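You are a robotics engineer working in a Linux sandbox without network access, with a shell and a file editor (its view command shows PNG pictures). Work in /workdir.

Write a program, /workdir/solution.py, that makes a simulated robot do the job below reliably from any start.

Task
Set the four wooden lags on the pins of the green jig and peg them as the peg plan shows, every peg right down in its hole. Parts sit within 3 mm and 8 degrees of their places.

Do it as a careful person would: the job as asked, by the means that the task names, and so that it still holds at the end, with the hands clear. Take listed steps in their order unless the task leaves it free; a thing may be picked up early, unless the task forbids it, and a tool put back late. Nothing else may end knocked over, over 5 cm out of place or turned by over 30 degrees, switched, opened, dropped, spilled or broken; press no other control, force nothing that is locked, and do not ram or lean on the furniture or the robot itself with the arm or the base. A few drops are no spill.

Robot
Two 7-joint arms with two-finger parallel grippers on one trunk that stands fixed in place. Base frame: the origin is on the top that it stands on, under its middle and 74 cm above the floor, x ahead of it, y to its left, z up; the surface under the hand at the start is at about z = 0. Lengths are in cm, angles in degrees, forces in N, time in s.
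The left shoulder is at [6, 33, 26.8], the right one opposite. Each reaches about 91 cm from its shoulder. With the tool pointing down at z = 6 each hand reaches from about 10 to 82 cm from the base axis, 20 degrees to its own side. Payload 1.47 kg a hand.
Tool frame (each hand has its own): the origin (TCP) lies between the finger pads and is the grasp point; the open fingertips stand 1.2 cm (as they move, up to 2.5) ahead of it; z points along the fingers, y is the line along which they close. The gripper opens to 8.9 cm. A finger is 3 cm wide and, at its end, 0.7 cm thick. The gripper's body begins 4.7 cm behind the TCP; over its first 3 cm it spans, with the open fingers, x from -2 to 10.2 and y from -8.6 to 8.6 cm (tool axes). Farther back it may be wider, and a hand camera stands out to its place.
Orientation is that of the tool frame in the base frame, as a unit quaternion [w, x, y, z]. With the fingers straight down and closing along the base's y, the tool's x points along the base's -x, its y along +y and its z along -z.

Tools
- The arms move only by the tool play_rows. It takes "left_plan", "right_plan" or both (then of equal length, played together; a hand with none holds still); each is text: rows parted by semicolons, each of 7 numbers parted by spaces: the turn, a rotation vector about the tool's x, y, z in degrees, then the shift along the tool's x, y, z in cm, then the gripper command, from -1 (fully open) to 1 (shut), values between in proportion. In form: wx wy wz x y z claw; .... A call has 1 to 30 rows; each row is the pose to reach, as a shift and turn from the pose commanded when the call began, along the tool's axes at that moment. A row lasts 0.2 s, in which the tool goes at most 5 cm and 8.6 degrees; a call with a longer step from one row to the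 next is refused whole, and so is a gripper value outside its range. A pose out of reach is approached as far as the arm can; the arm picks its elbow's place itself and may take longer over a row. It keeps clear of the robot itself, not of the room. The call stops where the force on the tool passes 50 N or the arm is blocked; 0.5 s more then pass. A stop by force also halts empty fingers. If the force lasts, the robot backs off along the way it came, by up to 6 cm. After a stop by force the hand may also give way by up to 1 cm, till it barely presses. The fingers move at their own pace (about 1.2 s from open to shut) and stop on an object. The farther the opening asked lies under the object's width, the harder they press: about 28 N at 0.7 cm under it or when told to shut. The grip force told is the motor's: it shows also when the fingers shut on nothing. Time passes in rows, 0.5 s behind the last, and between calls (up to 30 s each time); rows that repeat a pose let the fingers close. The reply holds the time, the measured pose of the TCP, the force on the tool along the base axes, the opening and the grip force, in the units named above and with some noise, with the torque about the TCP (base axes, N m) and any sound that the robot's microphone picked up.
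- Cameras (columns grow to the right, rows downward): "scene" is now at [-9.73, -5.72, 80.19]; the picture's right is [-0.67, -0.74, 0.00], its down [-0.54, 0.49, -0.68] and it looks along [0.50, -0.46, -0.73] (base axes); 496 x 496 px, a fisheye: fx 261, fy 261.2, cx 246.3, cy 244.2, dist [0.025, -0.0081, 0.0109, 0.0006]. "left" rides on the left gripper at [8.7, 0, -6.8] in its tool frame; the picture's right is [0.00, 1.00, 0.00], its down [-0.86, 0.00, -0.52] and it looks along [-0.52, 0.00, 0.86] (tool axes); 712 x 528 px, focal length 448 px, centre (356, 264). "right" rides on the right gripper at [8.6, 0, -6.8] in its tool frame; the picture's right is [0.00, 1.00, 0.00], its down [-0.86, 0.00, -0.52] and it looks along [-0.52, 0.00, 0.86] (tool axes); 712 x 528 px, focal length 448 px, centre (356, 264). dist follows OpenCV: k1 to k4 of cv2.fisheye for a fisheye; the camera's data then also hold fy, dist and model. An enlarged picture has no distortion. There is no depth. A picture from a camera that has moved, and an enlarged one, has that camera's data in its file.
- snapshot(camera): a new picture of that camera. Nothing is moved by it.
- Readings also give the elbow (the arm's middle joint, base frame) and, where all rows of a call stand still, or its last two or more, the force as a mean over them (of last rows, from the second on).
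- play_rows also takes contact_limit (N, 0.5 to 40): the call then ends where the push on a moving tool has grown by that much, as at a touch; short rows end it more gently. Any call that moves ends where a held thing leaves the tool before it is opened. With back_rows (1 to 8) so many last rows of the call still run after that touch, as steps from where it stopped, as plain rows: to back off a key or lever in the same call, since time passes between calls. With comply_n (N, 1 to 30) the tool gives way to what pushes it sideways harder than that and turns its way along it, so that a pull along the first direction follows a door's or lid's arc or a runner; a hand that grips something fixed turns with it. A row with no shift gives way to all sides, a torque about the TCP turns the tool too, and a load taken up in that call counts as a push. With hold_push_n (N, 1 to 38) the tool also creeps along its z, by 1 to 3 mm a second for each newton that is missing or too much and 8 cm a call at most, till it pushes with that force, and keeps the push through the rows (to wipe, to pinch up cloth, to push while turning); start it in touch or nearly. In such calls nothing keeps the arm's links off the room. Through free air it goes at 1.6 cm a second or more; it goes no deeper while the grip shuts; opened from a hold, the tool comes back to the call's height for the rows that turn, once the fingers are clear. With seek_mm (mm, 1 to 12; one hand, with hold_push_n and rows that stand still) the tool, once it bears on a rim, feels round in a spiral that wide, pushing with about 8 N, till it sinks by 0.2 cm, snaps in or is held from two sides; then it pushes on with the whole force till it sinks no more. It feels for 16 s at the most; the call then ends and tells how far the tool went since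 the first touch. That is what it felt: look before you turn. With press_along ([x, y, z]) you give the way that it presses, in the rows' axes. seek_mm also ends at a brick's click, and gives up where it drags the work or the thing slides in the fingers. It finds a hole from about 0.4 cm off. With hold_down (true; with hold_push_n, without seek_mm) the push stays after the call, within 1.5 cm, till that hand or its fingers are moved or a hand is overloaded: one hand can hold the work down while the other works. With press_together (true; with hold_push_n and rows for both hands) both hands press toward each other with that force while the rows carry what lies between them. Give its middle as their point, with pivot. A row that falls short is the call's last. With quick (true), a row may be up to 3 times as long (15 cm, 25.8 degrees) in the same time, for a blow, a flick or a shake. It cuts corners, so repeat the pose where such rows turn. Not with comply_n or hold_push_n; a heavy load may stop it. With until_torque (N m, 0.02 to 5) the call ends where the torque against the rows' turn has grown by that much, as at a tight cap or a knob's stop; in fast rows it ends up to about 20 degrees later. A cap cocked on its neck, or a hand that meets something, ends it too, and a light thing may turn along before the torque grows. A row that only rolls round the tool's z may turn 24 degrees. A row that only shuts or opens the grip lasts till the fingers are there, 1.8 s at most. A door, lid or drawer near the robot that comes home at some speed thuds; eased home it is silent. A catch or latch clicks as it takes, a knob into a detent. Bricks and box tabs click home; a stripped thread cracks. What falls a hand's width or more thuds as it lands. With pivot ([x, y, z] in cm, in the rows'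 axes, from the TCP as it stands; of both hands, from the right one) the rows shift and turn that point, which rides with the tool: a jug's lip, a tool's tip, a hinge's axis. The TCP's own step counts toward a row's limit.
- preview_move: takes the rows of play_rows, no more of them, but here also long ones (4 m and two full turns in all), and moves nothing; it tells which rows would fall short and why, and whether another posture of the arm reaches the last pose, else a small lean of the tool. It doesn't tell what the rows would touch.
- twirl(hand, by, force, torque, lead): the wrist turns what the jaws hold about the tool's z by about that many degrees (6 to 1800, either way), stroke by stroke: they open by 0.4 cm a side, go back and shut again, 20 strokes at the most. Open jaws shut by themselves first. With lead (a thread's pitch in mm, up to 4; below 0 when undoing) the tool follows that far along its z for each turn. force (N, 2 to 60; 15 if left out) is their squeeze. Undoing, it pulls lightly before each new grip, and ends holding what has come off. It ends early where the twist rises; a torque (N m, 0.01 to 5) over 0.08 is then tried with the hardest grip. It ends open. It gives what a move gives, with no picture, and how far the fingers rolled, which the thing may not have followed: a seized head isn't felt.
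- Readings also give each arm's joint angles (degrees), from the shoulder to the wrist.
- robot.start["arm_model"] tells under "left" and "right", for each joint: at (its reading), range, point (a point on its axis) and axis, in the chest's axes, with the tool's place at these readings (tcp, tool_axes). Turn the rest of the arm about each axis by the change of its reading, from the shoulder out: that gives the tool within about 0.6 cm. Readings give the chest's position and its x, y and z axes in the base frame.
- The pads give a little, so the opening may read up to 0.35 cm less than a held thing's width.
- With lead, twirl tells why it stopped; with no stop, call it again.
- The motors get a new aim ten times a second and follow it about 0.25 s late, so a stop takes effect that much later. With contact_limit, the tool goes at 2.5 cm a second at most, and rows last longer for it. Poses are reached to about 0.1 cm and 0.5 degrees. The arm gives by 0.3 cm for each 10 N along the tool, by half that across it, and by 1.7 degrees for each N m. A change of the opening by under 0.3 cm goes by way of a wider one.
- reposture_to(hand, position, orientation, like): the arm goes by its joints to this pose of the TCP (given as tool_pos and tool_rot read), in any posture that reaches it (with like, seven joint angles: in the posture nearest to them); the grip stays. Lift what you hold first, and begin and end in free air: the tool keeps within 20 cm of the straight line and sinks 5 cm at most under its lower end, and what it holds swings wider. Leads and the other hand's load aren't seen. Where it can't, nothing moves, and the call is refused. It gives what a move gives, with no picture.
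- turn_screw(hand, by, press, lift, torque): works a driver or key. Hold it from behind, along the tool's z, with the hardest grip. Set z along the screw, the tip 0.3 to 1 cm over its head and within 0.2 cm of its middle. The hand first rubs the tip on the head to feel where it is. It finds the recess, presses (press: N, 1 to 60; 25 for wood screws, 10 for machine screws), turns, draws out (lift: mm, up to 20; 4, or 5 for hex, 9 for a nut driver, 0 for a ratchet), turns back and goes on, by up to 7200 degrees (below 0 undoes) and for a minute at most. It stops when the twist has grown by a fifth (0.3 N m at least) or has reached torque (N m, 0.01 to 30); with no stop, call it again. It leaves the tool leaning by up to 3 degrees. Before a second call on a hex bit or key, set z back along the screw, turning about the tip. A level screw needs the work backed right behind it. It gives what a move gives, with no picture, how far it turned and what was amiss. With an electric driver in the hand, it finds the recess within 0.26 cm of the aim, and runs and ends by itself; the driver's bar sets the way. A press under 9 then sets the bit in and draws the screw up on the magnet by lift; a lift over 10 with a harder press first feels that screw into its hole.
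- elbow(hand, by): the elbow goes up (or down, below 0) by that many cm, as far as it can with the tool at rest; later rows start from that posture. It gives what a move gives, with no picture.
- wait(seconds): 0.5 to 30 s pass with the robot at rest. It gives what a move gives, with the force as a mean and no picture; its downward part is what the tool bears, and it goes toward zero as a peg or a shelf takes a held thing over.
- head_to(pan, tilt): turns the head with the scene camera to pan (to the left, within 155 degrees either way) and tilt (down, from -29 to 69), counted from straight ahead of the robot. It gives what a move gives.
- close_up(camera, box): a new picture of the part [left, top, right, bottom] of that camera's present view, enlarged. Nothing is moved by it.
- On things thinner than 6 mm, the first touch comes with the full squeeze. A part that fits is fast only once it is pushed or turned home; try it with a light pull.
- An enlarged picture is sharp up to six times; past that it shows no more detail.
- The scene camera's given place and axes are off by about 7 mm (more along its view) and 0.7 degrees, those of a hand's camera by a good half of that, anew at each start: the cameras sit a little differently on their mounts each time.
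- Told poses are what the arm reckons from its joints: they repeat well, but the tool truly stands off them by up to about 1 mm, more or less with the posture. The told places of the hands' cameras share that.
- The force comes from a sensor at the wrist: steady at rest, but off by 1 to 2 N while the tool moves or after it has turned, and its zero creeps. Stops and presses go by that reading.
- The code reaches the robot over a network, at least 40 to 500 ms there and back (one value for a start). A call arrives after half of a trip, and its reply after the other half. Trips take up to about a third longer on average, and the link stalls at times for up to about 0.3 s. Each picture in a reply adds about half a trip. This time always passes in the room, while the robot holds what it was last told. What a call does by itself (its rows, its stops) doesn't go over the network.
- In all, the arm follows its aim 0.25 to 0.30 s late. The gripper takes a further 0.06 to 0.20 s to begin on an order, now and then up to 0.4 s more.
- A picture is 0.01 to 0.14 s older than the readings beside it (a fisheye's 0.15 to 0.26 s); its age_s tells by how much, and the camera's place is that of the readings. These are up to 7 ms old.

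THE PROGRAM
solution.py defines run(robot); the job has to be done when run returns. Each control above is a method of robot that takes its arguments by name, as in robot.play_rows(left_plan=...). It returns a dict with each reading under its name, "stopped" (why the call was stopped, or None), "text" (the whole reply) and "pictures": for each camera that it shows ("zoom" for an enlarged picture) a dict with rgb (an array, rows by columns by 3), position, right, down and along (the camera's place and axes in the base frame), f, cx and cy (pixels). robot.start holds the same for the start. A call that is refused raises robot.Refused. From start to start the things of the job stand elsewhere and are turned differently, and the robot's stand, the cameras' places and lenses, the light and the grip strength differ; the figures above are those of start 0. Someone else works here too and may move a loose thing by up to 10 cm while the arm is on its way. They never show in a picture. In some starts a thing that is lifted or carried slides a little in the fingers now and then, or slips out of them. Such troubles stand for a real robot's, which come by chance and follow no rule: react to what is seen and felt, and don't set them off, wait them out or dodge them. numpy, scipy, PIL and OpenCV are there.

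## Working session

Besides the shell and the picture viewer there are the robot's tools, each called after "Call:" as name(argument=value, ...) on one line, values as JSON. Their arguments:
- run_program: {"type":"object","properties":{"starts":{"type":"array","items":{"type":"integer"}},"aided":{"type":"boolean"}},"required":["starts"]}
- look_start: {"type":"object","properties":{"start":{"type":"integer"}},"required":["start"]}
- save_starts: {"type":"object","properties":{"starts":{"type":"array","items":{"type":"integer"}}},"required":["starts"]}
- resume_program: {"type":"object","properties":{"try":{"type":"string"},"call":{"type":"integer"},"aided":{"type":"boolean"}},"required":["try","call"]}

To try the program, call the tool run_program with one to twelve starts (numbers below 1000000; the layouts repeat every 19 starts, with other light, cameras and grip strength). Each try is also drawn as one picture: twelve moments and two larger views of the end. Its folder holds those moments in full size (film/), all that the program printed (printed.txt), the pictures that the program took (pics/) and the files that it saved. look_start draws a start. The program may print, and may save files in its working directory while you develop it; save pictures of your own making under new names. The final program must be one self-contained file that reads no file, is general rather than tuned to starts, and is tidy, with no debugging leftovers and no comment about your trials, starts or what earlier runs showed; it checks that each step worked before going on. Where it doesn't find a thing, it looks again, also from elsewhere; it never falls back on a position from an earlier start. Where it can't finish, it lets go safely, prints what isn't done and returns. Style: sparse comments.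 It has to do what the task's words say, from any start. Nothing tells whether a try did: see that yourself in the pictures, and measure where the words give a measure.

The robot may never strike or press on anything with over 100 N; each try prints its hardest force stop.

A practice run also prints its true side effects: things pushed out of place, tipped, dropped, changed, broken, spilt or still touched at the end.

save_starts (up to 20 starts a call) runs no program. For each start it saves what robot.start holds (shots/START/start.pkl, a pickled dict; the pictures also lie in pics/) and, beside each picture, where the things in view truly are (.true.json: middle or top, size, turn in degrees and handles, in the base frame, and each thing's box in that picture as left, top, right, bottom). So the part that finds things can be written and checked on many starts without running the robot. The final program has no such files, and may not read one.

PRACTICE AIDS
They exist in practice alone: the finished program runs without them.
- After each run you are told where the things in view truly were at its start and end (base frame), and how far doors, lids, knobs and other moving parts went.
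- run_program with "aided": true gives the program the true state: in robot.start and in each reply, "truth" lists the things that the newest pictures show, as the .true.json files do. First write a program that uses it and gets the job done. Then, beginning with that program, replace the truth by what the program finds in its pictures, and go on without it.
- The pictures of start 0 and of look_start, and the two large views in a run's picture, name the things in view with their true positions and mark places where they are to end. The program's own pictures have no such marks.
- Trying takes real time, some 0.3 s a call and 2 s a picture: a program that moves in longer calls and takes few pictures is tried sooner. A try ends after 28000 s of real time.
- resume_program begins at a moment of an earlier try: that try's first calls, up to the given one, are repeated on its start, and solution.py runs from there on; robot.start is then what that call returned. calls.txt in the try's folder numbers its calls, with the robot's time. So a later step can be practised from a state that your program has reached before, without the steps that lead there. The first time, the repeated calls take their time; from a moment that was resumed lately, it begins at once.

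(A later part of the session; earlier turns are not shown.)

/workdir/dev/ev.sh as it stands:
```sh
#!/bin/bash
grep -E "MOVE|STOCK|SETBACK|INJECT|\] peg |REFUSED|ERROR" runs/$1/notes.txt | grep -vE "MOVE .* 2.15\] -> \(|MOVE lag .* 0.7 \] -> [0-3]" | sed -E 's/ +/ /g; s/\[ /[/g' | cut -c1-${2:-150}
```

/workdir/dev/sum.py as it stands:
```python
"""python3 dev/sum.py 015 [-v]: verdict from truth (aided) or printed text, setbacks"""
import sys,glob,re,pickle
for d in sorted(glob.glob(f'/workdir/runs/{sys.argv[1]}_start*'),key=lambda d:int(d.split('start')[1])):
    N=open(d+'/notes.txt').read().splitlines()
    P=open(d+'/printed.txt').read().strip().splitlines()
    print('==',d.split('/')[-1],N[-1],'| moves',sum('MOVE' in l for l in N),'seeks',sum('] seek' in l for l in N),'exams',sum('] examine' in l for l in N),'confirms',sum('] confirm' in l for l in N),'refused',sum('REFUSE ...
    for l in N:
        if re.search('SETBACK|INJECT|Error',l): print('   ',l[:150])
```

Call:
run_program(starts=[134,135,136,137,138,139,140,141,142,143,144,145])

```text
start 134: the program ran to its end; ended at 426 s after 277 calls; force stops 0; side effects: none; picture: runs/026_start134/film.png
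truly, at the start (base frame, cm): dobby lag middle [11.2, -11.0, 0.7], turned -98.0 degrees; black peg middle [13.0, -50.5, 2.2], turned -90.0 degrees; black peg middle [13.0, -54.5, 2.2], turned -90.0 degrees; black peg middle [13.0, -58.5, 2.2], turned -90.0 degrees; red peg middle [29.0, -54.5, 2.2], turned -90.0 degrees; dobby lag middle [18.9, -6.2, 0.7], turned -87.0 degrees; black peg middle [17.0, -50.5, 2.2], turned -90.0 degrees; black peg middle [17.0, -54.5, 2.2], turned -90.0 degrees; black peg middle [17.0, -58.5, 2.2], turned -90.0 degrees; dobby lag middle [24.6, -4.2, 0.7], turned -89.0 degrees; black peg middle [21.0, -50.5, 2.2], turned -90.0 degrees; black peg middle [21.0, -54.5, 2.2], turned -90.0 degrees; black peg middle [21.0, -58.5, 2.2], turned -90.0 degrees; dobby lag middle [30.5, -5.8, 0.7], turned -94.0 degrees; black peg middle [25.0, -50.5, 2.2], turned -90.0 degrees; black peg middle [25.0, -54.5, 2.2], turned -90.0 degrees
truly, at the end (base frame, cm): dobby lag middle [29.3, -33.0, 2.3], turned -90.0 degrees; black peg middle [20.9, -30.7, 3.4], turned -30.0 degrees; black peg middle [25.1, -35.2, 3.4], turned -30.0 degrees; black peg middle [29.3, -26.0, 3.4], turned -10.0 degrees; red peg middle [16.6, -39.9, 3.4], turned -120.0 degrees; dobby lag middle [25.1, -33.0, 2.3], turned -90.0 degrees; black peg middle [16.7, -26.1, 3.4], turned -30.0 degrees; black peg middle [25.1, -33.0, 3.4], turned -50.0 degrees; black peg middle [29.3, -37.6, 3.4], turned -70.0 degrees; dobby lag middle [20.9, -33.0, 2.3], turned -90.0 degrees; black peg middle [16.6, -28.4, 3.4], turned -70.0 degrees; black peg middle [21.0, -28.3, 3.4], turned -51.0 degrees; black peg middle [29.3, -32.9, 3.4], turned -100.0 degrees; dobby lag middle [16.6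, -33.0, 2.3], turned -90.0 degrees; black peg middle [16.7, -35.3, 3.4], turned -130.0 degrees; black peg middle [21.0, -37.5, 3.4], turned -50.0 degrees
truly, parts that move: mailer right front ear turns from 90 (shut) to 0 (open) degrees: -0 at the start, -0 to -0 on the way, -0 at the end
All lags are on their pins and pegged as the plan shows.

start 135: the program ran to its end; ended at 386 s after 275 calls; force stops 0; side effects: none; picture: runs/026_start135/film.png
truly, at the start (base frame, cm): dobby lag middle [8.0, -5.2, 0.7], turned -94.0 degrees; black peg middle [13.0, -45.5, 2.2], turned -90.0 degrees; black peg middle [13.0, -49.5, 2.2], turned -90.0 degrees; black peg middle [13.0, -53.5, 2.2], turned -90.0 degrees; red peg middle [29.0, -49.5, 2.2], turned -90.0 degrees; dobby lag middle [18.1, -0.2, 0.7], turned -95.0 degrees; black peg middle [17.0, -45.5, 2.2], turned -90.0 degrees; black peg middle [17.0, -49.5, 2.2], turned -90.0 degrees; black peg middle [17.0, -53.5, 2.2], turned -90.0 degrees; dobby lag middle [23.9, -2.4, 0.7], turned -89.0 degrees; black peg middle [21.0, -45.5, 2.2], turned -90.0 degrees; black peg middle [21.0, -49.5, 2.2], turned -90.0 degrees; black peg middle [21.0, -53.5, 2.2], turned -90.0 degrees; dobby lag middle [29.5, 2.5, 0.7], turned -89.0 degrees; black peg middle [25.0, -45.5, 2.2], turned -90.0 degrees; black peg middle [25.0, -49.5, 2.2], turned -90.0 degrees
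truly, at the end (base frame, cm): dobby lag middle [29.3, -28.0, 2.3], turned 90.0 degrees; black peg middle [16.6, -21.0, 3.4], turned 0.0 degrees; black peg middle [25.1, -27.9, 3.4], turned -10.0 degrees; black peg middle [29.3, -21.0, 3.4], turned -30.0 degrees; red peg middle [16.7, -34.8, 3.4], turned -140.0 degrees; dobby lag middle [25.1, -28.0, 2.3], turned -90.0 degrees; black peg middle [20.8, -32.5, 3.4], turned -50.0 degrees; black peg middle [25.0, -30.2, 3.4], turned -30.0 degrees; black peg middle [29.3, -27.9, 3.4], turned -10.0 degrees; dobby lag middle [20.8, -28.0, 2.3], turned -90.0 degrees; black peg middle [16.7, -23.3, 3.4], turned -30.0 degrees; black peg middle [20.8, -23.3, 3.4], turned -50.0 degrees; black peg middle [29.3, -32.6, 3.4], turned -49.0 degrees; dobby lag middle [16.7, -28.0, 2.3], turned -90.0 degrees; black peg middle [16.7, -30.3, 3.4], turned -119.0 degrees; black peg middle [20.8, -25.6, 3.4], turned -60.0 degrees
truly, parts that move: mailer right front ear turns from 90 (shut) to 0 (open) degrees: -0 at the start, -0 to -0 on the way, -0 at the end
All lags are on their pins and pegged as the plan shows.

start 136: the program ran to its end; ended at 544 s after 305 calls; force stops 0; side effects: none; picture: runs/026_start136/film.png
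truly, at the start (base frame, cm): dobby lag middle [4.1, -16.2, 0.7], turned -94.0 degrees; black peg middle [13.0, -50.5, 2.2], turned -90.0 degrees; black peg middle [13.0, -54.5, 2.2], turned -90.0 degrees; black peg middle [13.0, -58.5, 2.2], turned -90.0 degrees; red peg middle [29.0, -54.5, 2.2], turned -90.0 degrees; dobby lag middle [12.6, -11.5, 0.7], turned -109.0 degrees; black peg middle [17.0, -50.5, 2.2], turned -90.0 degrees; black peg middle [17.0, -54.5, 2.2], turned -90.0 degrees; black peg middle [17.0, -58.5, 2.2], turned -90.0 degrees; dobby lag middle [22.5, -6.7, 0.7], turned -85.0 degrees; black peg middle [21.0, -50.5, 2.2], turned -90.0 degrees; black peg middle [21.0, -54.5, 2.2], turned -90.0 degrees; black peg middle [21.0, -58.5, 2.2], turned -90.0 degrees; dobby lag middle [28.6, -4.9, 0.7], turned 88.0 degrees; black peg middle [25.0, -50.5, 2.2], turned -90.0 degrees; black peg middle [25.0, -54.5, 2.2], turned -90.0 degrees
truly, at the end (base frame, cm): dobby lag middle [29.3, -33.0, 2.3], turned 90.0 degrees; black peg middle [20.9, -30.7, 3.4], turned -30.0 degrees; black peg middle [25.1, -35.3, 3.4], turned -29.0 degrees; black peg middle [29.3, -26.1, 3.4], turned -11.0 degrees; red peg middle [16.8, -39.8, 3.4], turned -90.0 degrees; dobby lag middle [25.1, -33.0, 2.3], turned 90.0 degrees; black peg middle [16.7, -26.0, 3.4], turned -30.0 degrees; black peg middle [25.1, -33.0, 3.4], turned -50.0 degrees; black peg middle [29.4, -37.6, 3.4], turned -70.0 degrees; dobby lag middle [20.9, -33.1, 2.3], turned -90.0 degrees; black peg middle [16.8, -28.3, 3.4], turned 40.0 degrees; black peg middle [21.0, -37.7, 3.4], turned -93.0 degrees; black peg middle [29.3, -33.0, 3.4], turned -100.0 degrees; dobby lag middle [16.7, -33.0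, 2.3], turned 90.0 degrees; black peg middle [16.8, -35.2, 3.4], turned 0.0 degrees; black peg middle [20.9, -28.4, 3.4], turned -10.0 degrees
truly, parts that move: mailer inner wall turns from 90 (shut) to 0 (open) degrees: 0 at the start, 0 to 0 on the way, 0 at the end; mailer wall top turns from 90 (shut) to 0 (open) degrees: -0 at the start, -0 to -0 on the way, -0 at the end; mailer right side turns from 90 (shut) to 0 (open) degrees: 0 at the start, 0 to 0 on the way, 0 at the end
Setback: the part slipped out of the fingers.
All lags are on their pins and pegged as the plan shows.

start 137: the program ran to its end; ended at 460 s after 302 calls; force stops 0; side effects: none; picture: runs/026_start137/film.png
truly, at the start (base frame, cm): dobby lag middle [13.0, -11.3, 0.7], turned -87.0 degrees; black peg middle [13.0, -60.5, 2.2], turned -90.0 degrees; black peg middle [13.0, -64.5, 2.2], turned -90.0 degrees; black peg middle [13.0, -68.5, 2.2], turned -90.0 degrees; red peg middle [29.0, -64.5, 2.2], turned -90.0 degrees; dobby lag middle [18.0, -16.5, 0.7], turned -90.0 degrees; black peg middle [17.0, -60.5, 2.2], turned -90.0 degrees; black peg middle [17.0, -64.5, 2.2], turned -90.0 degrees; black peg middle [17.0, -68.5, 2.2], turned -90.0 degrees; dobby lag middle [24.2, -15.4, 0.7], turned -84.0 degrees; black peg middle [21.0, -60.5, 2.2], turned -90.0 degrees; black peg middle [21.0, -64.5, 2.2], turned -90.0 degrees; black peg middle [21.0, -68.5, 2.2], turned -90.0 degrees; dobby lag middle [35.0, -13.0, 0.7], turned -110.0 degrees; black peg middle [25.0, -60.5, 2.2], turned -90.0 degrees; black peg middle [25.0, -64.5, 2.2], turned -90.0 degrees
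truly, at the end (base frame, cm): dobby lag middle [29.3, -43.1, 2.3], turned -90.0 degrees; black peg middle [16.8, -45.3, 3.4], turned -60.0 degrees; black peg middle [25.2, -43.1, 3.4], turned -50.0 degrees; black peg middle [29.4, -47.7, 3.4], turned -90.0 degrees; red peg middle [16.7, -50.0, 3.4], turned -70.0 degrees; dobby lag middle [25.1, -43.1, 2.3], turned 90.0 degrees; black peg middle [21.0, -38.5, 3.4], turned -61.0 degrees; black peg middle [20.9, -47.7, 3.4], turned -60.0 degrees; black peg middle [29.4, -43.1, 3.4], turned -50.0 degrees; dobby lag middle [20.9, -43.1, 2.3], turned 90.0 degrees; black peg middle [16.8, -36.1, 3.4], turned -100.0 degrees; black peg middle [20.9, -40.7, 3.4], turned -51.0 degrees; black peg middle [25.2, -45.4, 3.4], turned -40.0 degrees; dobby lag middle [16.7, -43.0, 2.3], turned 90.0 degrees; black peg middle [16.8, -38.4, 3.4], turned -50.0 degrees; black peg middle [25.2, -40.8, 3.4], turned -10.0 degrees
truly, parts that move: mailer right side turns from 90 (shut) to 0 (open) degrees: 0 at the start, 0 to 0 on the way, 0 at the end; mailer inner wall turns from 90 (shut) to 0 (open) degrees: 0 at the start, 0 to 0 on the way, 0 at the end
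Setback: the part slipped out of the fingers.
All lags are on their pins and pegged as the plan shows.

start 138: the program ran to its end; ended at 459 s after 280 calls; force stops 0; side effects: none; picture: runs/026_start138/film.png
truly, at the start (base frame, cm): dobby lag middle [8.1, -14.2, 0.7], turned -83.0 degrees; black peg middle [13.0, -55.5, 2.2], turned -90.0 degrees; black peg middle [13.0, -59.5, 2.2], turned -90.0 degrees; black peg middle [13.0, -63.5, 2.2], turned -90.0 degrees; red peg middle [29.0, -59.5, 2.2], turned -90.0 degrees; dobby lag middle [17.3, -10.3, 0.7], turned -90.0 degrees; black peg middle [17.0, -55.5, 2.2], turned -90.0 degrees; black peg middle [17.0, -59.5, 2.2], turned -90.0 degrees; black peg middle [17.0, -63.5, 2.2], turned -90.0 degrees; dobby lag middle [23.2, -11.2, 0.7], turned -90.0 degrees; black peg middle [21.0, -55.5, 2.2], turned -90.0 degrees; black peg middle [21.0, -59.5, 2.2], turned -90.0 degrees; black peg middle [21.0, -63.5, 2.2], turned -90.0 degrees; dobby lag middle [34.4, -10.2, 0.7], turned -96.0 degrees; black peg middle [25.0, -55.5, 2.2], turned -90.0 degrees; black peg middle [25.0, -59.5, 2.2], turned -90.0 degrees
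truly, at the end (base frame, cm): dobby lag middle [29.3, -38.0, 2.3], turned -90.0 degrees; black peg middle [20.9, -33.4, 3.4], turned -40.0 degrees; black peg middle [25.1, -38.1, 3.4], turned 10.0 degrees; black peg middle [29.3, -42.6, 3.4], turned -80.0 degrees; red peg middle [16.6, -44.9, 3.4], turned -60.0 degrees; dobby lag middle [25.1, -38.0, 2.3], turned -90.0 degrees; black peg middle [16.6, -40.3, 3.4], turned -110.0 degrees; black peg middle [25.1, -35.7, 3.4], turned -10.0 degrees; black peg middle [29.3, -38.1, 3.4], turned -40.0 degrees; dobby lag middle [20.9, -38.0, 2.3], turned -90.0 degrees; black peg middle [16.6, -31.1, 3.4], turned -20.0 degrees; black peg middle [20.9, -42.6, 3.4], turned -50.0 degrees; black peg middle [25.1, -40.3, 3.4], turned -40.0 degrees; dobby lag middle [16.7, -38.0, 2.3], turned -90.0 degrees; black peg middle [16.6, -33.4, 3.4], turned -110.0 degrees; black peg middle [20.9, -35.7, 3.4], turned -30.0 degrees
truly, parts that move: mailer right front ear turns from 90 (shut) to 0 (open) degrees: -0 at the start, -0 to -0 on the way, -0 at the end; mailer right side turns from 90 (shut) to 0 (open) degrees: 0 at the start, 0 to 0 on the way, 0 at the end; mailer inner wall turns from 90 (shut) to 0 (open) degrees: 0 at the start, 0 to 0 on the way, 0 at the end; mailer wall top turns from 90 (shut) to 0 (open) degrees: -0 at the start, -0 to -0 on the way, -0 at the end
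All lags are on their pins and pegged as the plan shows.

start 139: the program ran to its end; ended at 644 s after 362 calls; force stops 0; side effects: none; picture: runs/026_start139/film.png
truly, at the start (base frame, cm): dobby lag middle [8.8, -16.5, 0.7], turned -112.0 degrees; black peg middle [13.0, -60.5, 2.2], turned -90.0 degrees; black peg middle [13.0, -64.5, 2.2], turned -90.0 degrees; black peg middle [5.1, -69.8, 1.7], turned 44.0 degrees; red peg middle [29.0, -64.5, 2.2], turned -90.0 degrees; dobby lag middle [18.5, -15.9, 0.7], turned -96.0 degrees; black peg middle [17.0, -60.5, 2.2], turned -90.0 degrees; black peg middle [17.0, -64.5, 2.2], turned -90.0 degrees; black peg middle [17.0, -68.5, 2.2], turned -90.0 degrees; dobby lag middle [24.5, -13.7, 0.7], turned -92.0 degrees; black peg middle [21.0, -60.5, 2.2], turned -90.0 degrees; black peg middle [21.0, -64.5, 2.2], turned -90.0 degrees; black peg middle [21.0, -68.5, 2.2], turned -90.0 degrees; dobby lag middle [31.0, -17.9, 0.7], turned -88.0 degrees; black peg middle [25.0, -60.5, 2.2], turned -90.0 degrees; black peg middle [25.0, -64.5, 2.2], turned -90.0 degrees
truly, at the end (base frame, cm): dobby lag middle [20.9, -43.1, 2.3], turned 90.0 degrees; black peg middle [20.9, -40.7, 3.4], turned 10.0 degrees; black peg middle [25.1, -45.4, 3.4], turned -50.0 degrees; black peg middle [20.9, -38.5, 3.4], turned 153.0 degrees; red peg middle [16.6, -49.8, 3.4], turned -70.0 degrees; dobby lag middle [29.3, -43.0, 2.3], turned -90.0 degrees; black peg middle [16.6, -45.3, 3.4], turned -80.0 degrees; black peg middle [25.1, -43.1, 3.4], turned -50.0 degrees; black peg middle [29.3, -47.5, 3.4], turned -70.0 degrees; dobby lag middle [25.1, -43.1, 2.3], turned 90.0 degrees; black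 peg middle [16.6, -38.3, 3.4], turned -70.0 degrees; black peg middle [20.9, -47.7, 3.4], turned -57.0 degrees; black peg middle [29.4, -43.0, 3.4], turned -20.0 degrees; dobby lag middle [16.7, -43.0, 2.3], turned -90.0 degrees; black peg middle [16.6, -36.1, 3.4], turned -20.0 degrees; black peg middle [25.1, -40.8, 3.4], turned -30.0 degrees
truly, parts that move: mailer right front ear turns from 90 (shut) to 0 (open) degrees: -0 at the start, -0 to -0 on the way, -0 at the end; mailer right side turns from 90 (shut) to 0 (open) degrees: 0 at the start, 0 to 0 on the way, 0 at the end; mailer inner wall turns from 90 (shut) to 0 (open) degrees: 0 at the start, 0 to 0 on the way, 0 at the end; mailer wall top turns from 90 (shut) to 0 (open) degrees: -0 at the start, -0 to -0 on the way, -0 at the end; mailer front wall turns from 90 (shut) to 0 (open) degrees: -0 at the start, -0 to -0 on the way, -0 at the end
Setback: the lag is not where it was.
All lags are on their pins and pegged as the plan shows.

start 140: the program ran to its end; ended at 429 s after 286 calls; force stops 0; side effects: none; picture: runs/026_start140/film.png
truly, at the start (base frame, cm): dobby lag middle [11.5, -12.2, 0.7], turned -83.0 degrees; black peg middle [13.0, -60.5, 2.2], turned -90.0 degrees; black peg middle [13.0, -64.5, 2.2], turned -90.0 degrees; black peg middle [8.8, -55.7, 1.7], turned 33.0 degrees; red peg middle [29.0, -64.5, 2.2], turned -90.0 degrees; dobby lag middle [18.4, -12.5, 0.7], turned -86.0 degrees; black peg middle [17.0, -60.5, 2.2], turned -90.0 degrees; black peg middle [17.0, -64.5, 2.2], turned -90.0 degrees; black peg middle [17.0, -68.5, 2.2], turned -90.0 degrees; dobby lag middle [25.6, -17.7, 0.7], turned -91.0 degrees; black peg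 middle [21.0, -60.5, 2.2], turned -90.0 degrees; black peg middle [21.0, -64.5, 2.2], turned -90.0 degrees; black peg middle [21.0, -68.5, 2.2], turned -90.0 degrees; dobby lag middle [35.6, -13.3, 0.7], turned -117.0 degrees; black peg middle [25.0, -60.5, 2.2], turned -90.0 degrees; black peg middle [25.0, -64.5, 2.2], turned -90.0 degrees
truly, at the end (base frame, cm): dobby lag middle [29.3, -43.0, 2.3], turned -90.0 degrees; black peg middle [20.9, -40.8, 3.4], turned -40.0 degrees; black peg middle [25.0, -45.4, 3.4], turned -51.0 degrees; black peg middle [16.7, -38.5, 3.4], turned 41.0 degrees; red peg middle [16.7, -49.9, 3.4], turned -70.0 degrees; dobby lag middle [25.1, -43.0, 2.3], turned -90.0 degrees; black peg middle [16.7, -45.4, 3.4], turned -110.0 degrees; black peg middle [25.0, -43.0, 3.4], turned -50.0 degrees; black peg middle [29.3, -47.6, 3.4], turned -70.0 degrees; dobby lag middle [16.7, -43.0, 2.3], turned 90.0 degrees; black peg middle [21.0, -38.5, 3.4], turned -101.0 degrees; black peg middle [20.9, -47.7, 3.4], turned -70.0 degrees; black peg middle [29.3, -43.0, 3.4], turned -20.0 degrees; dobby lag middle [20.9, -43.1, 2.3], turned -90.0 degrees; black peg middle [16.8, -36.1, 3.4], turned -68.0 degrees; black peg middle [25.0, -40.7, 3.4], turned -50.0 degrees
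truly, parts that move: mailer right front ear turns from 90 (shut) to 0 (open) degrees: -0 at the start, -0 to -0 on the way, -0 at the end; mailer inner wall turns from 90 (shut) to 0 (open) degrees: 0 at the start, 0 to 0 on the way, 0 at the end; mailer wall top turns from 90 (shut) to 0 (open) degrees: -0 at the start, -0 to -0 on the way, -0 at the end
All lags are on their pins and pegged as the plan shows.

start 141: the program ran to its end; ended at 408 s after 289 calls; force stops 0; side effects: none; picture: runs/026_start141/film.png
truly, at the start (base frame, cm): dobby lag middle [7.1, -14.3, 0.7], turned -92.0 degrees; black peg middle [13.0, -55.5, 2.2], turned -90.0 degrees; black peg middle [13.0, -59.5, 2.2], turned -90.0 degrees; black peg middle [13.0, -63.5, 2.2], turned -90.0 degrees; red peg middle [29.0, -59.5, 2.2], turned -90.0 degrees; dobby lag middle [17.9, -10.8, 0.7], turned -94.0 degrees; black peg middle [17.0, -55.5, 2.2], turned -90.0 degrees; black peg middle [17.0, -59.5, 2.2], turned -90.0 degrees; black peg middle [17.0, -63.5, 2.2], turned -90.0 degrees; dobby lag middle [23.4, -11.1, 0.7], turned -89.0 degrees; black peg middle [21.0, -55.5, 2.2], turned -90.0 degrees; black peg middle [21.0, -59.5, 2.2], turned -90.0 degrees; black peg middle [21.0, -63.5, 2.2], turned -90.0 degrees; dobby lag middle [34.5, -8.4, 0.7], turned -88.0 degrees; black peg middle [25.0, -55.5, 2.2], turned -90.0 degrees; black peg middle [25.0, -59.5, 2.2], turned -90.0 degrees
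truly, at the end (base frame, cm): dobby lag middle [29.3, -38.1, 2.3], turned -90.0 degrees; black peg middle [20.9, -33.4, 3.4], turned -40.0 degrees; black peg middle [25.2, -38.1, 3.4], turned 10.0 degrees; black peg middle [29.4, -42.7, 3.4], turned -80.0 degrees; red peg middle [16.8, -44.9, 3.4], turned -60.0 degrees; dobby lag middle [25.1, -38.0, 2.3], turned -90.0 degrees; black peg middle [16.7, -40.3, 3.4], turned -110.0 degrees; black peg middle [25.2, -35.8, 3.4], turned -50.0 degrees; black peg middle [29.4, -38.1, 3.4], turned -70.0 degrees; dobby lag middle [20.9, -38.1, 2.3], turned -90.0 degrees; black peg middle [16.8, -31.1, 3.4], turned -79.0 degrees; black peg middle [20.9, -42.7, 3.4], turned -50.0 degrees; black peg middle [29.4, -31.2, 3.4], turned -30.0 degrees; dobby lag middle [16.7, -38.0, 2.3], turned -90.0 degrees; black peg middle [16.7, -33.4, 3.4], turned -100.0 degrees; black peg middle [20.9, -35.8, 3.4], turned -52.0 degrees
truly, parts that move: mailer right side turns from 90 (shut) to 0 (open) degrees: 0 at the start, 0 to 0 on the way, 0 at the end; mailer inner wall turns from 90 (shut) to 0 (open) degrees: 0 at the start, 0 to 0 on the way, 0 at the end; mailer wall top turns from 90 (shut) to 0 (open) degrees: -0 at the start, -0 to -0 on the way, -0 at the end; mailer front wall turns from 90 (shut) to 0 (open) degrees: -0 at the start, -0 to -0 on the way, -0 at the end
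Setback: the part slipped out of the fingers.
All lags are on their pins and pegged as the plan shows.

start 142: the program ran to its end; ended at 526 s after 283 calls; force stops 0; side effects: none; picture: runs/026_start142/film.png
truly, at the start (base frame, cm): dobby lag middle [4.0, -15.8, 0.7], turned -59.0 degrees; black peg middle [13.0, -50.5, 2.2], turned -90.0 degrees; black peg middle [13.0, -54.5, 2.2], turned -90.0 degrees; black peg middle [-1.1, -54.4, 1.7], turned -73.0 degrees; red peg middle [29.0, -54.5, 2.2], turned -90.0 degrees; dobby lag middle [16.9, -4.5, 0.7], turned -76.0 degrees; black peg middle [17.0, -50.5, 2.2], turned -90.0 degrees; black peg middle [17.0, -54.5, 2.2], turned -90.0 degrees; black peg middle [17.0, -58.5, 2.2], turned -90.0 degrees; dobby lag middle [25.0, -2.1, 0.7], turned -90.0 degrees; black peg middle [21.0, -50.5, 2.2], turned -90.0 degrees; black peg middle [21.0, -54.5, 2.2], turned -90.0 degrees; black peg middle [21.0, -58.5, 2.2], turned -90.0 degrees; dobby lag middle [36.2, -4.9, 0.7], turned -89.0 degrees; black peg middle [25.0, -50.5, 2.2], turned -90.0 degrees; black peg middle [25.0, -54.5, 2.2], turned -90.0 degrees
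truly, at the end (base frame, cm): dobby lag middle [29.3, -33.0, 2.3], turned -90.0 degrees; black peg middle [20.8, -28.3, 3.4], turned -10.0 degrees; black peg middle [25.0, -35.3, 3.4], turned -30.0 degrees; black peg middle [16.7, -26.0, 3.4], turned 24.0 degrees; red peg middle [16.7, -39.9, 3.4], turned -90.0 degrees; dobby lag middle [25.0, -33.0, 2.3], turned -90.0 degrees; black peg middle [20.8, -30.7, 3.4], turned -50.0 degrees; black peg middle [25.1, -30.7, 3.4], turned -19.0 degrees; black peg middle [29.2, -26.1, 3.4], turned -10.0 degrees; dobby lag middle [20.8, -33.0, 2.3], turned -90.0 degrees; black peg middle [16.7, -28.3, 3.4], turned -49.0 degrees; black peg middle [25.1, -33.0, 3.4], turned -80.0 degrees; black peg middle [29.3, -37.6, 3.4], turned -110.0 degrees; dobby lag middle [16.7, -33.0, 2.3], turned -90.0 degrees; black peg middle [16.7, -35.2, 3.4], turned -119.0 degrees; black peg middle [20.8, -37.5, 3.4], turned -50.0 degrees
truly, parts that move: mailer right front ear turns from 90 (shut) to 0 (open) degrees: -0 at the start, -0 to -0 on the way, -0 at the end; mailer inner wall turns from 90 (shut) to 0 (open) degrees: 0 at the start, 0 to 0 on the way, 0 at the end
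All lags are on their pins and pegged as the plan shows.

start 143: the program ran to its end; ended at 473 s after 283 calls; force stops 0; side effects: none; picture: runs/026_start143/film.png
truly, at the start (base frame, cm): dobby lag middle [10.9, -9.1, 0.7], turned -94.0 degrees; black peg middle [13.0, -60.5, 2.2], turned -90.0 degrees; black peg middle [13.0, -64.5, 2.2], turned -90.0 degrees; black peg middle [13.0, -68.5, 2.2], turned -90.0 degrees; red peg middle [29.0, -64.5, 2.2], turned -90.0 degrees; dobby lag middle [17.9, -12.2, 0.7], turned -81.0 degrees; black peg middle [17.0, -60.5, 2.2], turned -90.0 degrees; black peg middle [17.0, -64.5, 2.2], turned -90.0 degrees; black peg middle [17.0, -68.5, 2.2], turned -90.0 degrees; dobby lag middle [24.3, -17.5, 0.7], turned -94.0 degrees; black peg middle [21.0, -60.5, 2.2], turned -90.0 degrees; black peg middle [21.0, -64.5, 2.2], turned -90.0 degrees; black peg middle [21.0, -68.5, 2.2], turned -90.0 degrees; dobby lag middle [31.9, -12.9, 0.7], turned -94.0 degrees; black peg middle [25.0, -60.5, 2.2], turned -90.0 degrees; black peg middle [25.0, -64.5, 2.2], turned -90.0 degrees
truly, at the end (base frame, cm): dobby lag middle [29.3, -43.1, 2.3], turned -90.0 degrees; black peg middle [16.8, -45.4, 3.4], turned -60.0 degrees; black peg middle [25.1, -43.1, 3.4], turned -50.0 degrees; black peg middle [29.3, -47.7, 3.4], turned -60.0 degrees; red peg middle [16.7, -50.0, 3.4], turned -70.0 degrees; dobby lag middle [25.1, -43.1, 2.3], turned 90.0 degrees; black peg middle [20.9, -38.4, 3.4], turned -60.0 degrees; black peg middle [20.9, -47.7, 3.4], turned -60.0 degrees; black peg middle [29.3, -43.1, 3.4], turned -30.0 degrees; dobby lag middle [20.9, -43.1, 2.3], turned 90.0 degrees; black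 peg middle [16.7, -38.4, 3.4], turned -20.0 degrees; black peg middle [25.1, -40.8, 3.4], turned -40.0 degrees; black peg middle [25.1, -45.4, 3.4], turned -40.0 degrees; dobby lag middle [16.7, -43.1, 2.3], turned 90.0 degrees; black peg middle [16.7, -36.1, 3.4], turned -110.0 degrees; black peg middle [20.9, -40.8, 3.4], turned -20.0 degrees
truly, parts that move: mailer right front ear turns from 90 (shut) to 0 (open) degrees: -0 at the start, -0 to -0 on the way, -0 at the end; mailer right side turns from 90 (shut) to 0 (open) degrees: 0 at the start, 0 to 0 on the way, 0 at the end; mailer inner wall turns from 90 (shut) to 0 (open) degrees: 0 at the start, 0 to 0 on the way, 0 at the end; mailer wall top turns from 90 (shut) to 0 (open) degrees: -0 at the start, -0 to -0 on the way, -0 at the end; mailer front wall turns from 90 (shut) to 0 (open) degrees: -0 at the start, -0 to -0 on the way, -0 at the end
All lags are on their pins and pegged as the plan shows.

start 144: the program ran to its end; ended at 653 s after 344 calls; force stops 0; side effects: none; picture: runs/026_start144/film.png
truly, at the start (base frame, cm): dobby lag middle [10.6, -15.5, 0.7], turned -105.0 degrees; black peg middle [13.0, -50.5, 2.2], turned -90.0 degrees; black peg middle [13.0, -54.5, 2.2], turned -90.0 degrees; black peg middle [4.0, -50.4, 1.7], turned -83.0 degrees; dobby lag middle [18.8, -6.3, 0.7], turned -88.0 degrees; black peg middle [17.0, -50.5, 2.2], turned -90.0 degrees; black peg middle [17.0, -54.5, 2.2], turned -90.0 degrees; black peg middle [17.0, -58.5, 2.2], turned -90.0 degrees; dobby lag middle [24.3, -4.8, 0.7], turned -93.0 degrees; black peg middle [21.0, -50.5, 2.2], turned -90.0 degrees; black peg middle [21.0, -54.5, 2.2], turned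 -90.0 degrees; black peg middle [21.0, -58.5, 2.2], turned -90.0 degrees; dobby lag middle [36.3, -3.7, 0.7], turned -106.0 degrees; black peg middle [25.0, -50.5, 2.2], turned -90.0 degrees; black peg middle [25.0, -54.5, 2.2], turned -90.0 degrees; black peg middle [25.0, -58.5, 2.2], turned -90.0 degrees
truly, at the end (base frame, cm): dobby lag middle [29.3, -33.0, 2.3], turned 90.0 degrees; black peg middle [20.9, -37.7, 3.4], turned -56.0 degrees; black peg middle [25.1, -30.6, 3.4], turned -20.0 degrees; black peg middle [16.6, -26.2, 3.4], turned 57.0 degrees; red peg middle [16.7, -40.0, 3.4], turned -120.0 degrees; dobby lag middle [25.0, -33.0, 2.3], turned -90.0 degrees; black peg middle [20.9, -30.8, 3.4], turned -56.0 degrees; black peg middle [25.0, -35.3, 3.4], turned -30.0 degrees; black peg middle [29.3, -26.0, 3.4], turned -11.0 degrees; dobby lag middle [20.9, -33.1, 2.3], turned -90.0 degrees; black peg middle [16.7, -35.3, 3.4], turned 0.0 degrees; black peg middle [20.9, -28.5, 3.4], turned -51.0 degrees; black peg middle [29.3, -32.9, 3.4], turned -80.0 degrees; dobby lag middle [16.6, -33.1, 2.3], turned -90.0 degrees; black peg middle [16.7, -28.5, 3.4], turned -61.0 degrees; black peg middle [25.0, -32.9, 3.4], turned -41.0 degrees
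truly, parts that move: mailer right side turns from 90 (shut) to 0 (open) degrees: 0 at the start, 0 to 0 on the way, 0 at the end; mailer inner wall turns from 90 (shut) to 0 (open) degrees: 0 at the start, 0 to 0 on the way, 0 at the end; mailer wall top turns from 90 (shut) to 0 (open) degrees: -0 at the start, -0 to -0 on the way, -0 at the end
Setback: the lag is not where it was.
Setback: the black peg does not seem to be in its place.
All lags are on their pins and pegged as the plan shows.

start 145: the program ran to its end; ended at 506 s after 299 calls; force stops 0; side effects: none; picture: runs/026_start145/film.png
truly, at the start (base frame, cm): dobby lag middle [10.0, -13.8, 0.7], turned -108.0 degrees; black peg middle [13.0, -60.5, 2.2], turned -90.0 degrees; black peg middle [13.0, -64.5, 2.2], turned -90.0 degrees; black peg middle [13.0, -68.5, 2.2], turned -90.0 degrees; red peg middle [29.0, -64.5, 2.2], turned -90.0 degrees; dobby lag middle [18.9, -18.0, 0.7], turned -92.0 degrees; black peg middle [17.0, -60.5, 2.2], turned -90.0 degrees; black peg middle [17.0, -64.5, 2.2], turned -90.0 degrees; black peg middle [17.0, -68.5, 2.2], turned -90.0 degrees; dobby lag middle [24.0, -16.5, 0.7], turned -90.0 degrees; black peg middle [21.0, -60.5, 2.2], turned -90.0 degrees; black peg middle [21.0, -64.5, 2.2], turned -90.0 degrees; black peg middle [21.0, -68.5, 2.2], turned -90.0 degrees; dobby lag middle [29.8, -11.9, 0.7], turned -91.0 degrees; black peg middle [25.0, -60.5, 2.2], turned -90.0 degrees; black peg middle [25.0, -64.5, 2.2], turned -90.0 degrees
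truly, at the end (base frame, cm): dobby lag middle [29.3, -43.0, 2.3], turned 90.0 degrees; black peg middle [16.7, -45.3, 3.4], turned -60.0 degrees; black peg middle [25.0, -43.1, 3.4], turned -50.0 degrees; black peg middle [29.4, -47.6, 3.4], turned -100.0 degrees; red peg middle [16.6, -49.9, 3.4], turned -70.0 degrees; dobby lag middle [25.1, -43.1, 2.3], turned 90.0 degrees; black peg middle [20.8, -38.3, 3.4], turned -60.0 degrees; black peg middle [20.9, -47.6, 3.4], turned -60.0 degrees; black peg middle [29.4, -42.9, 3.4], turned -30.0 degrees; dobby lag middle [20.9, -43.0, 2.3], turned 90.0 degrees; black peg middle [16.7, -36.1, 3.4], turned -30.0 degrees; black peg middle [20.8, -40.6, 3.4], turned -50.0 degrees; black peg middle [25.0, -45.4, 3.4], turned -36.0 degrees; dobby lag middle [16.7, -43.0, 2.3], turned -90.0 degrees; black peg middle [16.7, -38.4, 3.4], turned -30.0 degrees; black peg middle [25.0, -40.7, 3.4], turned -30.0 degrees
truly, parts that move: mailer right front ear turns from 90 (shut) to 0 (open) degrees: -0 at the start, -0 to -0 on the way, -0 at the end; mailer right side turns from 90 (shut) to 0 (open) degrees: 0 at the start, 0 to 0 on the way, 0 at the end; mailer inner wall turns from 90 (shut) to 0 (open) degrees: 0 at the start, 0 to 0 on the way, 0 at the end; mailer wall top turns from 90 (shut) to 0 (open) degrees: -0 at the start, -0 to -0 on the way, -0 at the end; mailer front wall turns from 90 (shut) to 0 (open) degrees: -0 at the start, -0 to -0 on the way, -0 at the end; mailer right back ear turns from 90 (shut) to 0 (open) degrees: 0 at the start, 0 to 0 on the way, 0 at the end
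Setback: the lag is not where it was.
All lags are on their pins and pegged as the plan shows.
```

```bash
cd /workdir; python3 dev/sum.py 026; python3 dev/margins.py 026; bash dev/ev.sh 026_start144 | cut -c1-170; bash dev/ev.sh 026_start139 | cut -c1-170
```

```text
== 026_start134 [426s c277 p70] END cpu 23.02 | moves 17 seeks 0 exams 0 confirms 0 refused 0 | All lags are on their pins and pegged as the plan shows.
== 026_start135 [386s c275 p70] END cpu 16.98 | moves 17 seeks 0 exams 0 confirms 0 refused 0 | All lags are on their pins and pegged as the plan shows.
== 026_start136 [543s c305 p77] END cpu 24.99 | moves 18 seeks 4 exams 0 confirms 0 refused 0 | All lags are on their pins and pegged as the plan shows.
    [88s c46 p16] SETBACK the part slipped out of the fingers
== 026_start137 [460s c302 p77] END cpu 17.29 | moves 18 seeks 0 exams 0 confirms 0 refused 0 | All lags are on their pins and pegged as the plan shows.
    [154s c85 p26] SETBACK the part slipped out of the fingers
== 026_start138 [458s c280 p70] END cpu 20.45 | moves 17 seeks 0 exams 0 confirms 0 refused 0 | All lags are on their pins and pegged as the plan shows.
== 026_start139 [643s c362 p107] END cpu 68.07 | moves 18 seeks 2 exams 10 confirms 0 refused 0 | All lags are on their pins and pegged as the plan shows.
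    [271s c138 p53] SETBACK the lag is not where it was
== 026_start140 [428s c286 p73] END cpu 20.96 | moves 17 seeks 0 exams 1 confirms 0 refused 0 | All lags are on their pins and pegged as the plan shows.
== 026_start141 [408s c289 p73] END cpu 18.79 | moves 17 seeks 0 exams 0 confirms 0 refused 0 | All lags are on their pins and pegged as the plan shows.
    [137s c90 p28] SETBACK the part slipped out of the fingers
== 026_start142 [525s c283 p73] END cpu 30.24 | moves 17 seeks 0 exams 1 confirms 0 refused 0 | All lags are on their pins and pegged as the plan shows.
== 026_start143 [472s c283 p70] END cpu 17.68 | moves 17 seeks 1 exams 0 confirms 0 refused 0 | All lags are on their pins and pegged as the plan shows.
== 026_start144 [652s c344 p97] END cpu 54.83 | moves 18 seeks 2 exams 5 confirms 0 refused 0 | All lags are on their pins and pegged as the plan shows.
    [224s c106 p39] SETBACK the lag is not where it was
    [481s c244 p73] SETBACK the black peg does not seem to be in its place
== 026_start145 [506s c299 p77] END cpu 19.78 | moves 18 seeks 1 exams 0 confirms 0 refused 0 | All lags are on their pins and pegged as the plan shows.
    [88s c45 p16] SETBACK the lag is not where it was
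-grip lag 50 -2.61@139p39 -2.61@139p44 -2.61@139p49 -2.61@139p63 -2.61@143p11 -2.61@143p16 -2.61@143p21
-grip peg 156 -1.33@142p36 -1.29@135p30 -1.29@135p33 -1.29@135p36 -1.29@135p39 -1.29@135p42 -1.29@135p45
calibrated 12 0.8@139p7 0.81@142p7 0.83@143p7 0.83@144p7 0.84@145p7 0.85@138p7 0.85@140p7
down lag 47 -1.56@136p25 -1.52@139p65 -1.4@139p46 -0.72@143p28 -0.02@134p18 0.01@138p23 0.02@134p13
down peg 156 -1.3@136p71 -1.3@144p72 -1.3@145p65 -1.29@144p60 -1.17@136p56 -1.1@136p65 -0.12@140p37
empty seat 9 -0.18@137p28 -0.09@144p41 -0.08@136p18 -0.07@136p18 -0.07@145p18 -0.06@145p18 -0.06@145p18
grip lag 50 2.58@135p11 2.58@135p16 2.58@135p21 2.58@135p26 2.58@142p14 2.58@142p19 2.58@142p24
grip peg 156 1.27@136p37 1.27@136p40 1.27@136p43 1.27@136p46 1.27@136p49 1.27@136p52 1.27@136p55
hole guess 320 0.5@144p64 0.52@144p58 0.56@141p38 0.62@145p69 0.63@140p65 0.64@144p92 0.66@140p68
hole off 320 -0.26@144p73 -0.25@144p73 -0.18@144p61 -0.16@136p57 -0.16@145p66 -0.13@140p65 -0.12@136p39
hole proud 320 -0.2@134p70 -0.1@143p70 -0.09@134p70 -0.08@143p70 -0.07@134p70 -0.06@134p70 -0.05@134p70
hole share 320 0.62@139p102 0.68@139p87 0.7@139p99 0.7@143p56 0.7@143p62 0.7@144p92 0.72@138p41
hole sunk 320 -0.29@140p73 -0.21@140p73 -0.21@140p73 -0.19@140p73 -0.18@140p73 -0.18@140p73 -0.18@143p70
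mark lag 96 0.22@145p35 0.24@134p28 0.3@134p27 0.33@139p64 0.36@145p34 0.41@144p50 0.42@144p51
mark peg 156 0.8@139p71 0.8@141p64 0.81@143p61 0.82@145p41 0.82@145p44 0.83@139p68 0.84@138p61
markoff lag 96 -0.16@135p28 -0.14@142p16 -0.13@139p51 -0.13@139p64 -0.12@140p15 -0.12@140p31 -0.11@135p27
markoff peg 156 -0.2@142p52 -0.18@136p68 -0.18@140p61 -0.16@140p58 -0.16@140p67 -0.16@144p72 -0.15@136p71
rack 19 0.69@143p9 0.83@141p9 0.86@144p10 0.94@141p32 0.95@139p58 0.97@139p10 0.98@144p77
rack guess 234 0.74@144p10 0.79@144p10 0.81@143p9 0.82@139p10 0.83@143p9 0.83@144p10 0.83@144p10
rack off 234 -0.13@143p9 -0.11@143p9 -0.1@143p9 -0.1@143p9 -0.09@143p9 -0.09@143p9 -0.09@143p9
rack proud 234 -0.11@143p9 -0.08@135p9 -0.08@135p9 -0.08@135p9 -0.08@135p9 -0.08@135p9 -0.08@145p21
rack share 234 0.69@143p9 0.7@143p9 0.72@143p9 0.72@143p9 0.74@143p9 0.74@143p9 0.78@143p9
rack sunk 234 -0.33@144p10 -0.3@144p10 -0.27@144p10 -0.27@144p10 -0.26@144p10 -0.26@144p10 -0.26@144p10
seat off 114 -0.17@139p52 -0.16@140p73 -0.16@140p73 -0.16@142p32 -0.16@143p29 -0.15@140p73 -0.15@140p73
seat share 114 0.66@140p73 0.67@143p70 0.68@134p70 0.68@137p77 0.68@138p70 0.68@141p73 0.68@142p73
seat slide 114 0.01@143p14 0.01@144p37 0.02@135p19 0.02@138p14 0.02@139p52 0.02@140p32 0.02@144p32
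sight lag 105 0.03@145p16 0.19@139p53 0.25@144p39 0.89@139p63 0.93@139p62 0.93@142p14 0.94@137p11
sight peg 156 0.68@136p46 0.8@141p48 0.82@142p42 0.85@137p52 0.85@140p48 0.85@141p33 0.9@144p87
sightoff lag 105 -0.44@145p16 -0.43@144p39 -0.3@139p53 -0.2@136p32 -0.17@136p27 -0.17@139p38 -0.16@142p28
sightoff peg 156 -0.2@145p64 -0.19@136p64 -0.17@140p60 -0.16@139p82 -0.16@145p46 -0.15@140p51 -0.14@139p76
[61s c28 p13] peg 0.10 0.01 0.3908387 0.00 [22.79 -46.22 1.03] 90.25
[76s c35 p16] peg 0.09 0.05 0.27528456 0.01 [30.01 -46.14 0.8 ] 72.82
[91s c42 p19] peg 0.07 0.02 0.11587318 0.00 [24.52 -47.94 1.19] 53.70
[108s c48 p22] peg 0.39 0.21 0.99177384 0.21 [3.96 -50.38 1.61] 0.52
[108s c48 p22] STOCK 0 l[10.7 -15.4 0.7]t0 l[18.8 -6.2 0.7]t0 l[24.3 -4.8 0.7]t0 l[36.3 -3.6 0.7]t0 b[4. -50.4 1.6]t0 rack 12 undone 17
[224s c106 p39] SETBACK the lag is not where it was
[260s c126 p47] peg 0.40 0.22 0.9850208 0.21 [3.93 -50.39 1.61] 1.44
[260s c126 p47] STOCK 0 l[7.7 -10.7 0.7]t0 b[3.9 -50.4 1.6]t0 rack 12 undone 14
[298s c143 p52] MOVE black peg [3.92 -50.37 1.63] -> (0, 0) [16.72 -26.07 3.35] cost 2.01 grip 0 [-0.71 0. 1.21] [10. -32. -5. 168. 13. 76. -160.]
[481s c244 p73] SETBACK the black peg does not seem to be in its place
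[496s c254 p77] STOCK 0 rack 6 undone 6
[652s c344 p97] STOCK 0 rack 0 undone 0
[49s c28 p13] peg 0.10 0.06 0.027740104 0.00 [30.03 -56.18 0.72] 78.68
[63s c34 p16] peg 0.08 0.03 0.049683843 0.00 [23.8 -56.07 0.96] 92.26
[76s c40 p19] peg 0.08 0.03 0.006417273 0.00 [26.07 -56.12 1.05] 92.22
[89s c46 p22] peg 0.10 0.05 0.18469977 0.01 [21.28 -56.18 0.86] 95.85
[102s c52 p25] peg 0.11 0.03 0.20486669 0.01 [16.91 -56.03 1.29] 74.90
[120s c59 p28] peg 0.11 0.09 0.32407412 0.03 [31.4 -56.1 0.89] 95.16
[134s c65 p31] peg 0.13 0.05 0.50280994 0.02 [33.6 -51.39 0.96] 41.96
[147s c72 p34] peg 0.11 0.02 0.4448216 0.01 [27.55 -56.19 1.07] 89.10
[163s c80 p37] peg 0.38 0.19 0.89490646 0.17 [5.13 -69.8 1.64] 1.44
[163s c80 p37] STOCK 0 l[24.4 -13.7 0.7]t0 l[30.9 -17.9 0.7]t0 l[18.4 -15.8 0.7]t0 l[8.7 -16.5 0.7]t0 b[5.1 -69.8 1.6]t0 rack 12 undone 17
[271s c138 p53] SETBACK the lag is not where it was
[303s c156 p61] peg 0.38 0.19 0.9887643 0.18 [5.13 -69.85 1.64] 1.21
[303s c156 p61] STOCK 0 l[15.6 -10. 0.7]t0 b[5.1 -69.8 1.6]t0 rack 12 undone 14
[354s c174 p66] MOVE black peg [5.12 -69.85 1.64] -> (1, 1) [20.83 -38.38 3.35] cost 1.44 grip 0 [-0.71 0. 1.21] [-47. -27. -0. 165. 19. 73. -158.]
[643s c362 p107] STOCK 0 rack 0 undone 0
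```

```bash
cd /workdir; grep -n -B8 -A6 SETBACK runs/026_start141/notes.txt | cut -c1-170; grep -E "seek|\] down [01]\.[3-9]|\] down 1" runs/026_start136/notes.txt runs/026_start144/notes.txt runs/026_start139/notes.txt| cut -c1-170;  grep -n -B8 -A1 "c244 p73\] SETBACK" runs/026_start144/notes.txt | cut -c1-170
```

```text
61-[127s c82 p26] sight 0.98 [0.01 0.   0.  ]
62-[129s c83 p26] gripped 2.59 28.10 [-0.2, 0.2, -0.4]
63-[133s c86 p27] heldshare 0.98
64-[133s c86 p27] held [-0.01 -0.03 -0.06  0.    0.35  0.03]
65-[133s c86 p27] mark 0.52 [-0.03 -0.03 -0.02]
66-[134s c88 p28] heldshare 0.95
67-[134s c88 p28] held [ 0.   -0.   -0.   -0.   -0.02  0.01]
68-[134s c88 p28] mark 0.58 [-0.05 -0.02 -0.01]
69:[137s c90 p28] SETBACK the part slipped out of the fingers
70-[144s c96 p30] seat 0 0.96 0.05 0.26
71-[144s c96 p30] seat 1 0.98 0.03 0.26
72-[144s c96 p30] seat 2 0.98 0.04 0.26
73-[144s c96 p30] seat 3 0.98 0.09 0.26
74-[144s c96 p30] gap -4.20 -0.01 [ 18.78 -35.5    2.3 ]
75-[144s c96 p30] gap 0.00 -0.01 [ 22.97 -29.89   2.3 ]
runs/026_start136/notes.txt:[130s c72 p25] down 1.56 [-1.4, -1.9, -1.2]
runs/026_start136/notes.txt:[151s c73 p25] seek [-0.1  -0.07 -0.27]
runs/026_start136/notes.txt:[385s c210 p56] down 1.17 [-0.2, -1.6, -0.1]
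runs/026_start136/notes.txt:[393s c211 p56] seek [ 0.09 -0.32  0.03]
runs/026_start136/notes.txt:[457s c253 p65] down 1.10 [-0.1, -0.3, 0.0]
runs/026_start136/notes.txt:[464s c254 p65] seek [ 0.17 -0.21  0.01]
runs/026_start136/notes.txt:[507s c282 p71] down 1.30 [0.0, 0.1, 0.6]
runs/026_start136/notes.txt:[512s c283 p71] seek [ 0.04 -0.16 -0.05]
runs/026_start144/notes.txt:[374s c183 p60] down 1.29 [0.0, 0.1, 0.7]
runs/026_start144/notes.txt:[380s c184 p60] seek [-0.01 -0.2  -0.12]
runs/026_start144/notes.txt:[473s c240 p72] down 1.30 [-0.1, 0.2, 0.6]
runs/026_start144/notes.txt:[478s c241 p72] seek [ 0.08 -0.24 -0.01]
runs/026_start139/notes.txt:[218s c112 p46] down 1.40 [1.6, 0.5, -0.5]
runs/026_start139/notes.txt:[224s c113 p46] seek [ 0.12  0.07 -0.11]
runs/026_start139/notes.txt:[331s c170 p65] down 1.52 [-0.3, 0.5, -0.6]
runs/026_start139/notes.txt:[349s c171 p65] seek [ 0.04 -0.03 -0.24]
140-[453s c229 p70] MOVE black peg [ 20.96 -54.48   2.15] -> (1, 1) [ 20.87 -28.46   3.35] cost 1.14 grip 0 [-0.71  0.    1.21] [ 48. -32.   3. 169. -21.  72. 152.]
141-[457s c232 p71] sight 0.97 [ 0.01 -0.1   0.  ]
142-[464s c235 p71] gripped 1.28 28.10 [-0.1, 0.2, 0.2]
143-[469s c238 p72] mark 0.86 [-0.16 -0.01  0.22]
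144-[473s c240 p72] down 1.30 [-0.1, 0.2, 0.6]
145-[478s c241 p72] seek [ 0.08 -0.24 -0.01]
146-[481s c244 p73] socket (1, 1) 0.78 0.72 [ 0.11 -0.23  0.  ]
147-[481s c244 p73] socket (1, 1) 0.80 0.75 [ 0.11 -0.24  0.  ]
148:[481s c244 p73] SETBACK the black peg does not seem to be in its place
149-[490s c250 p75] seat 0 0.69 0.07 0.13
```

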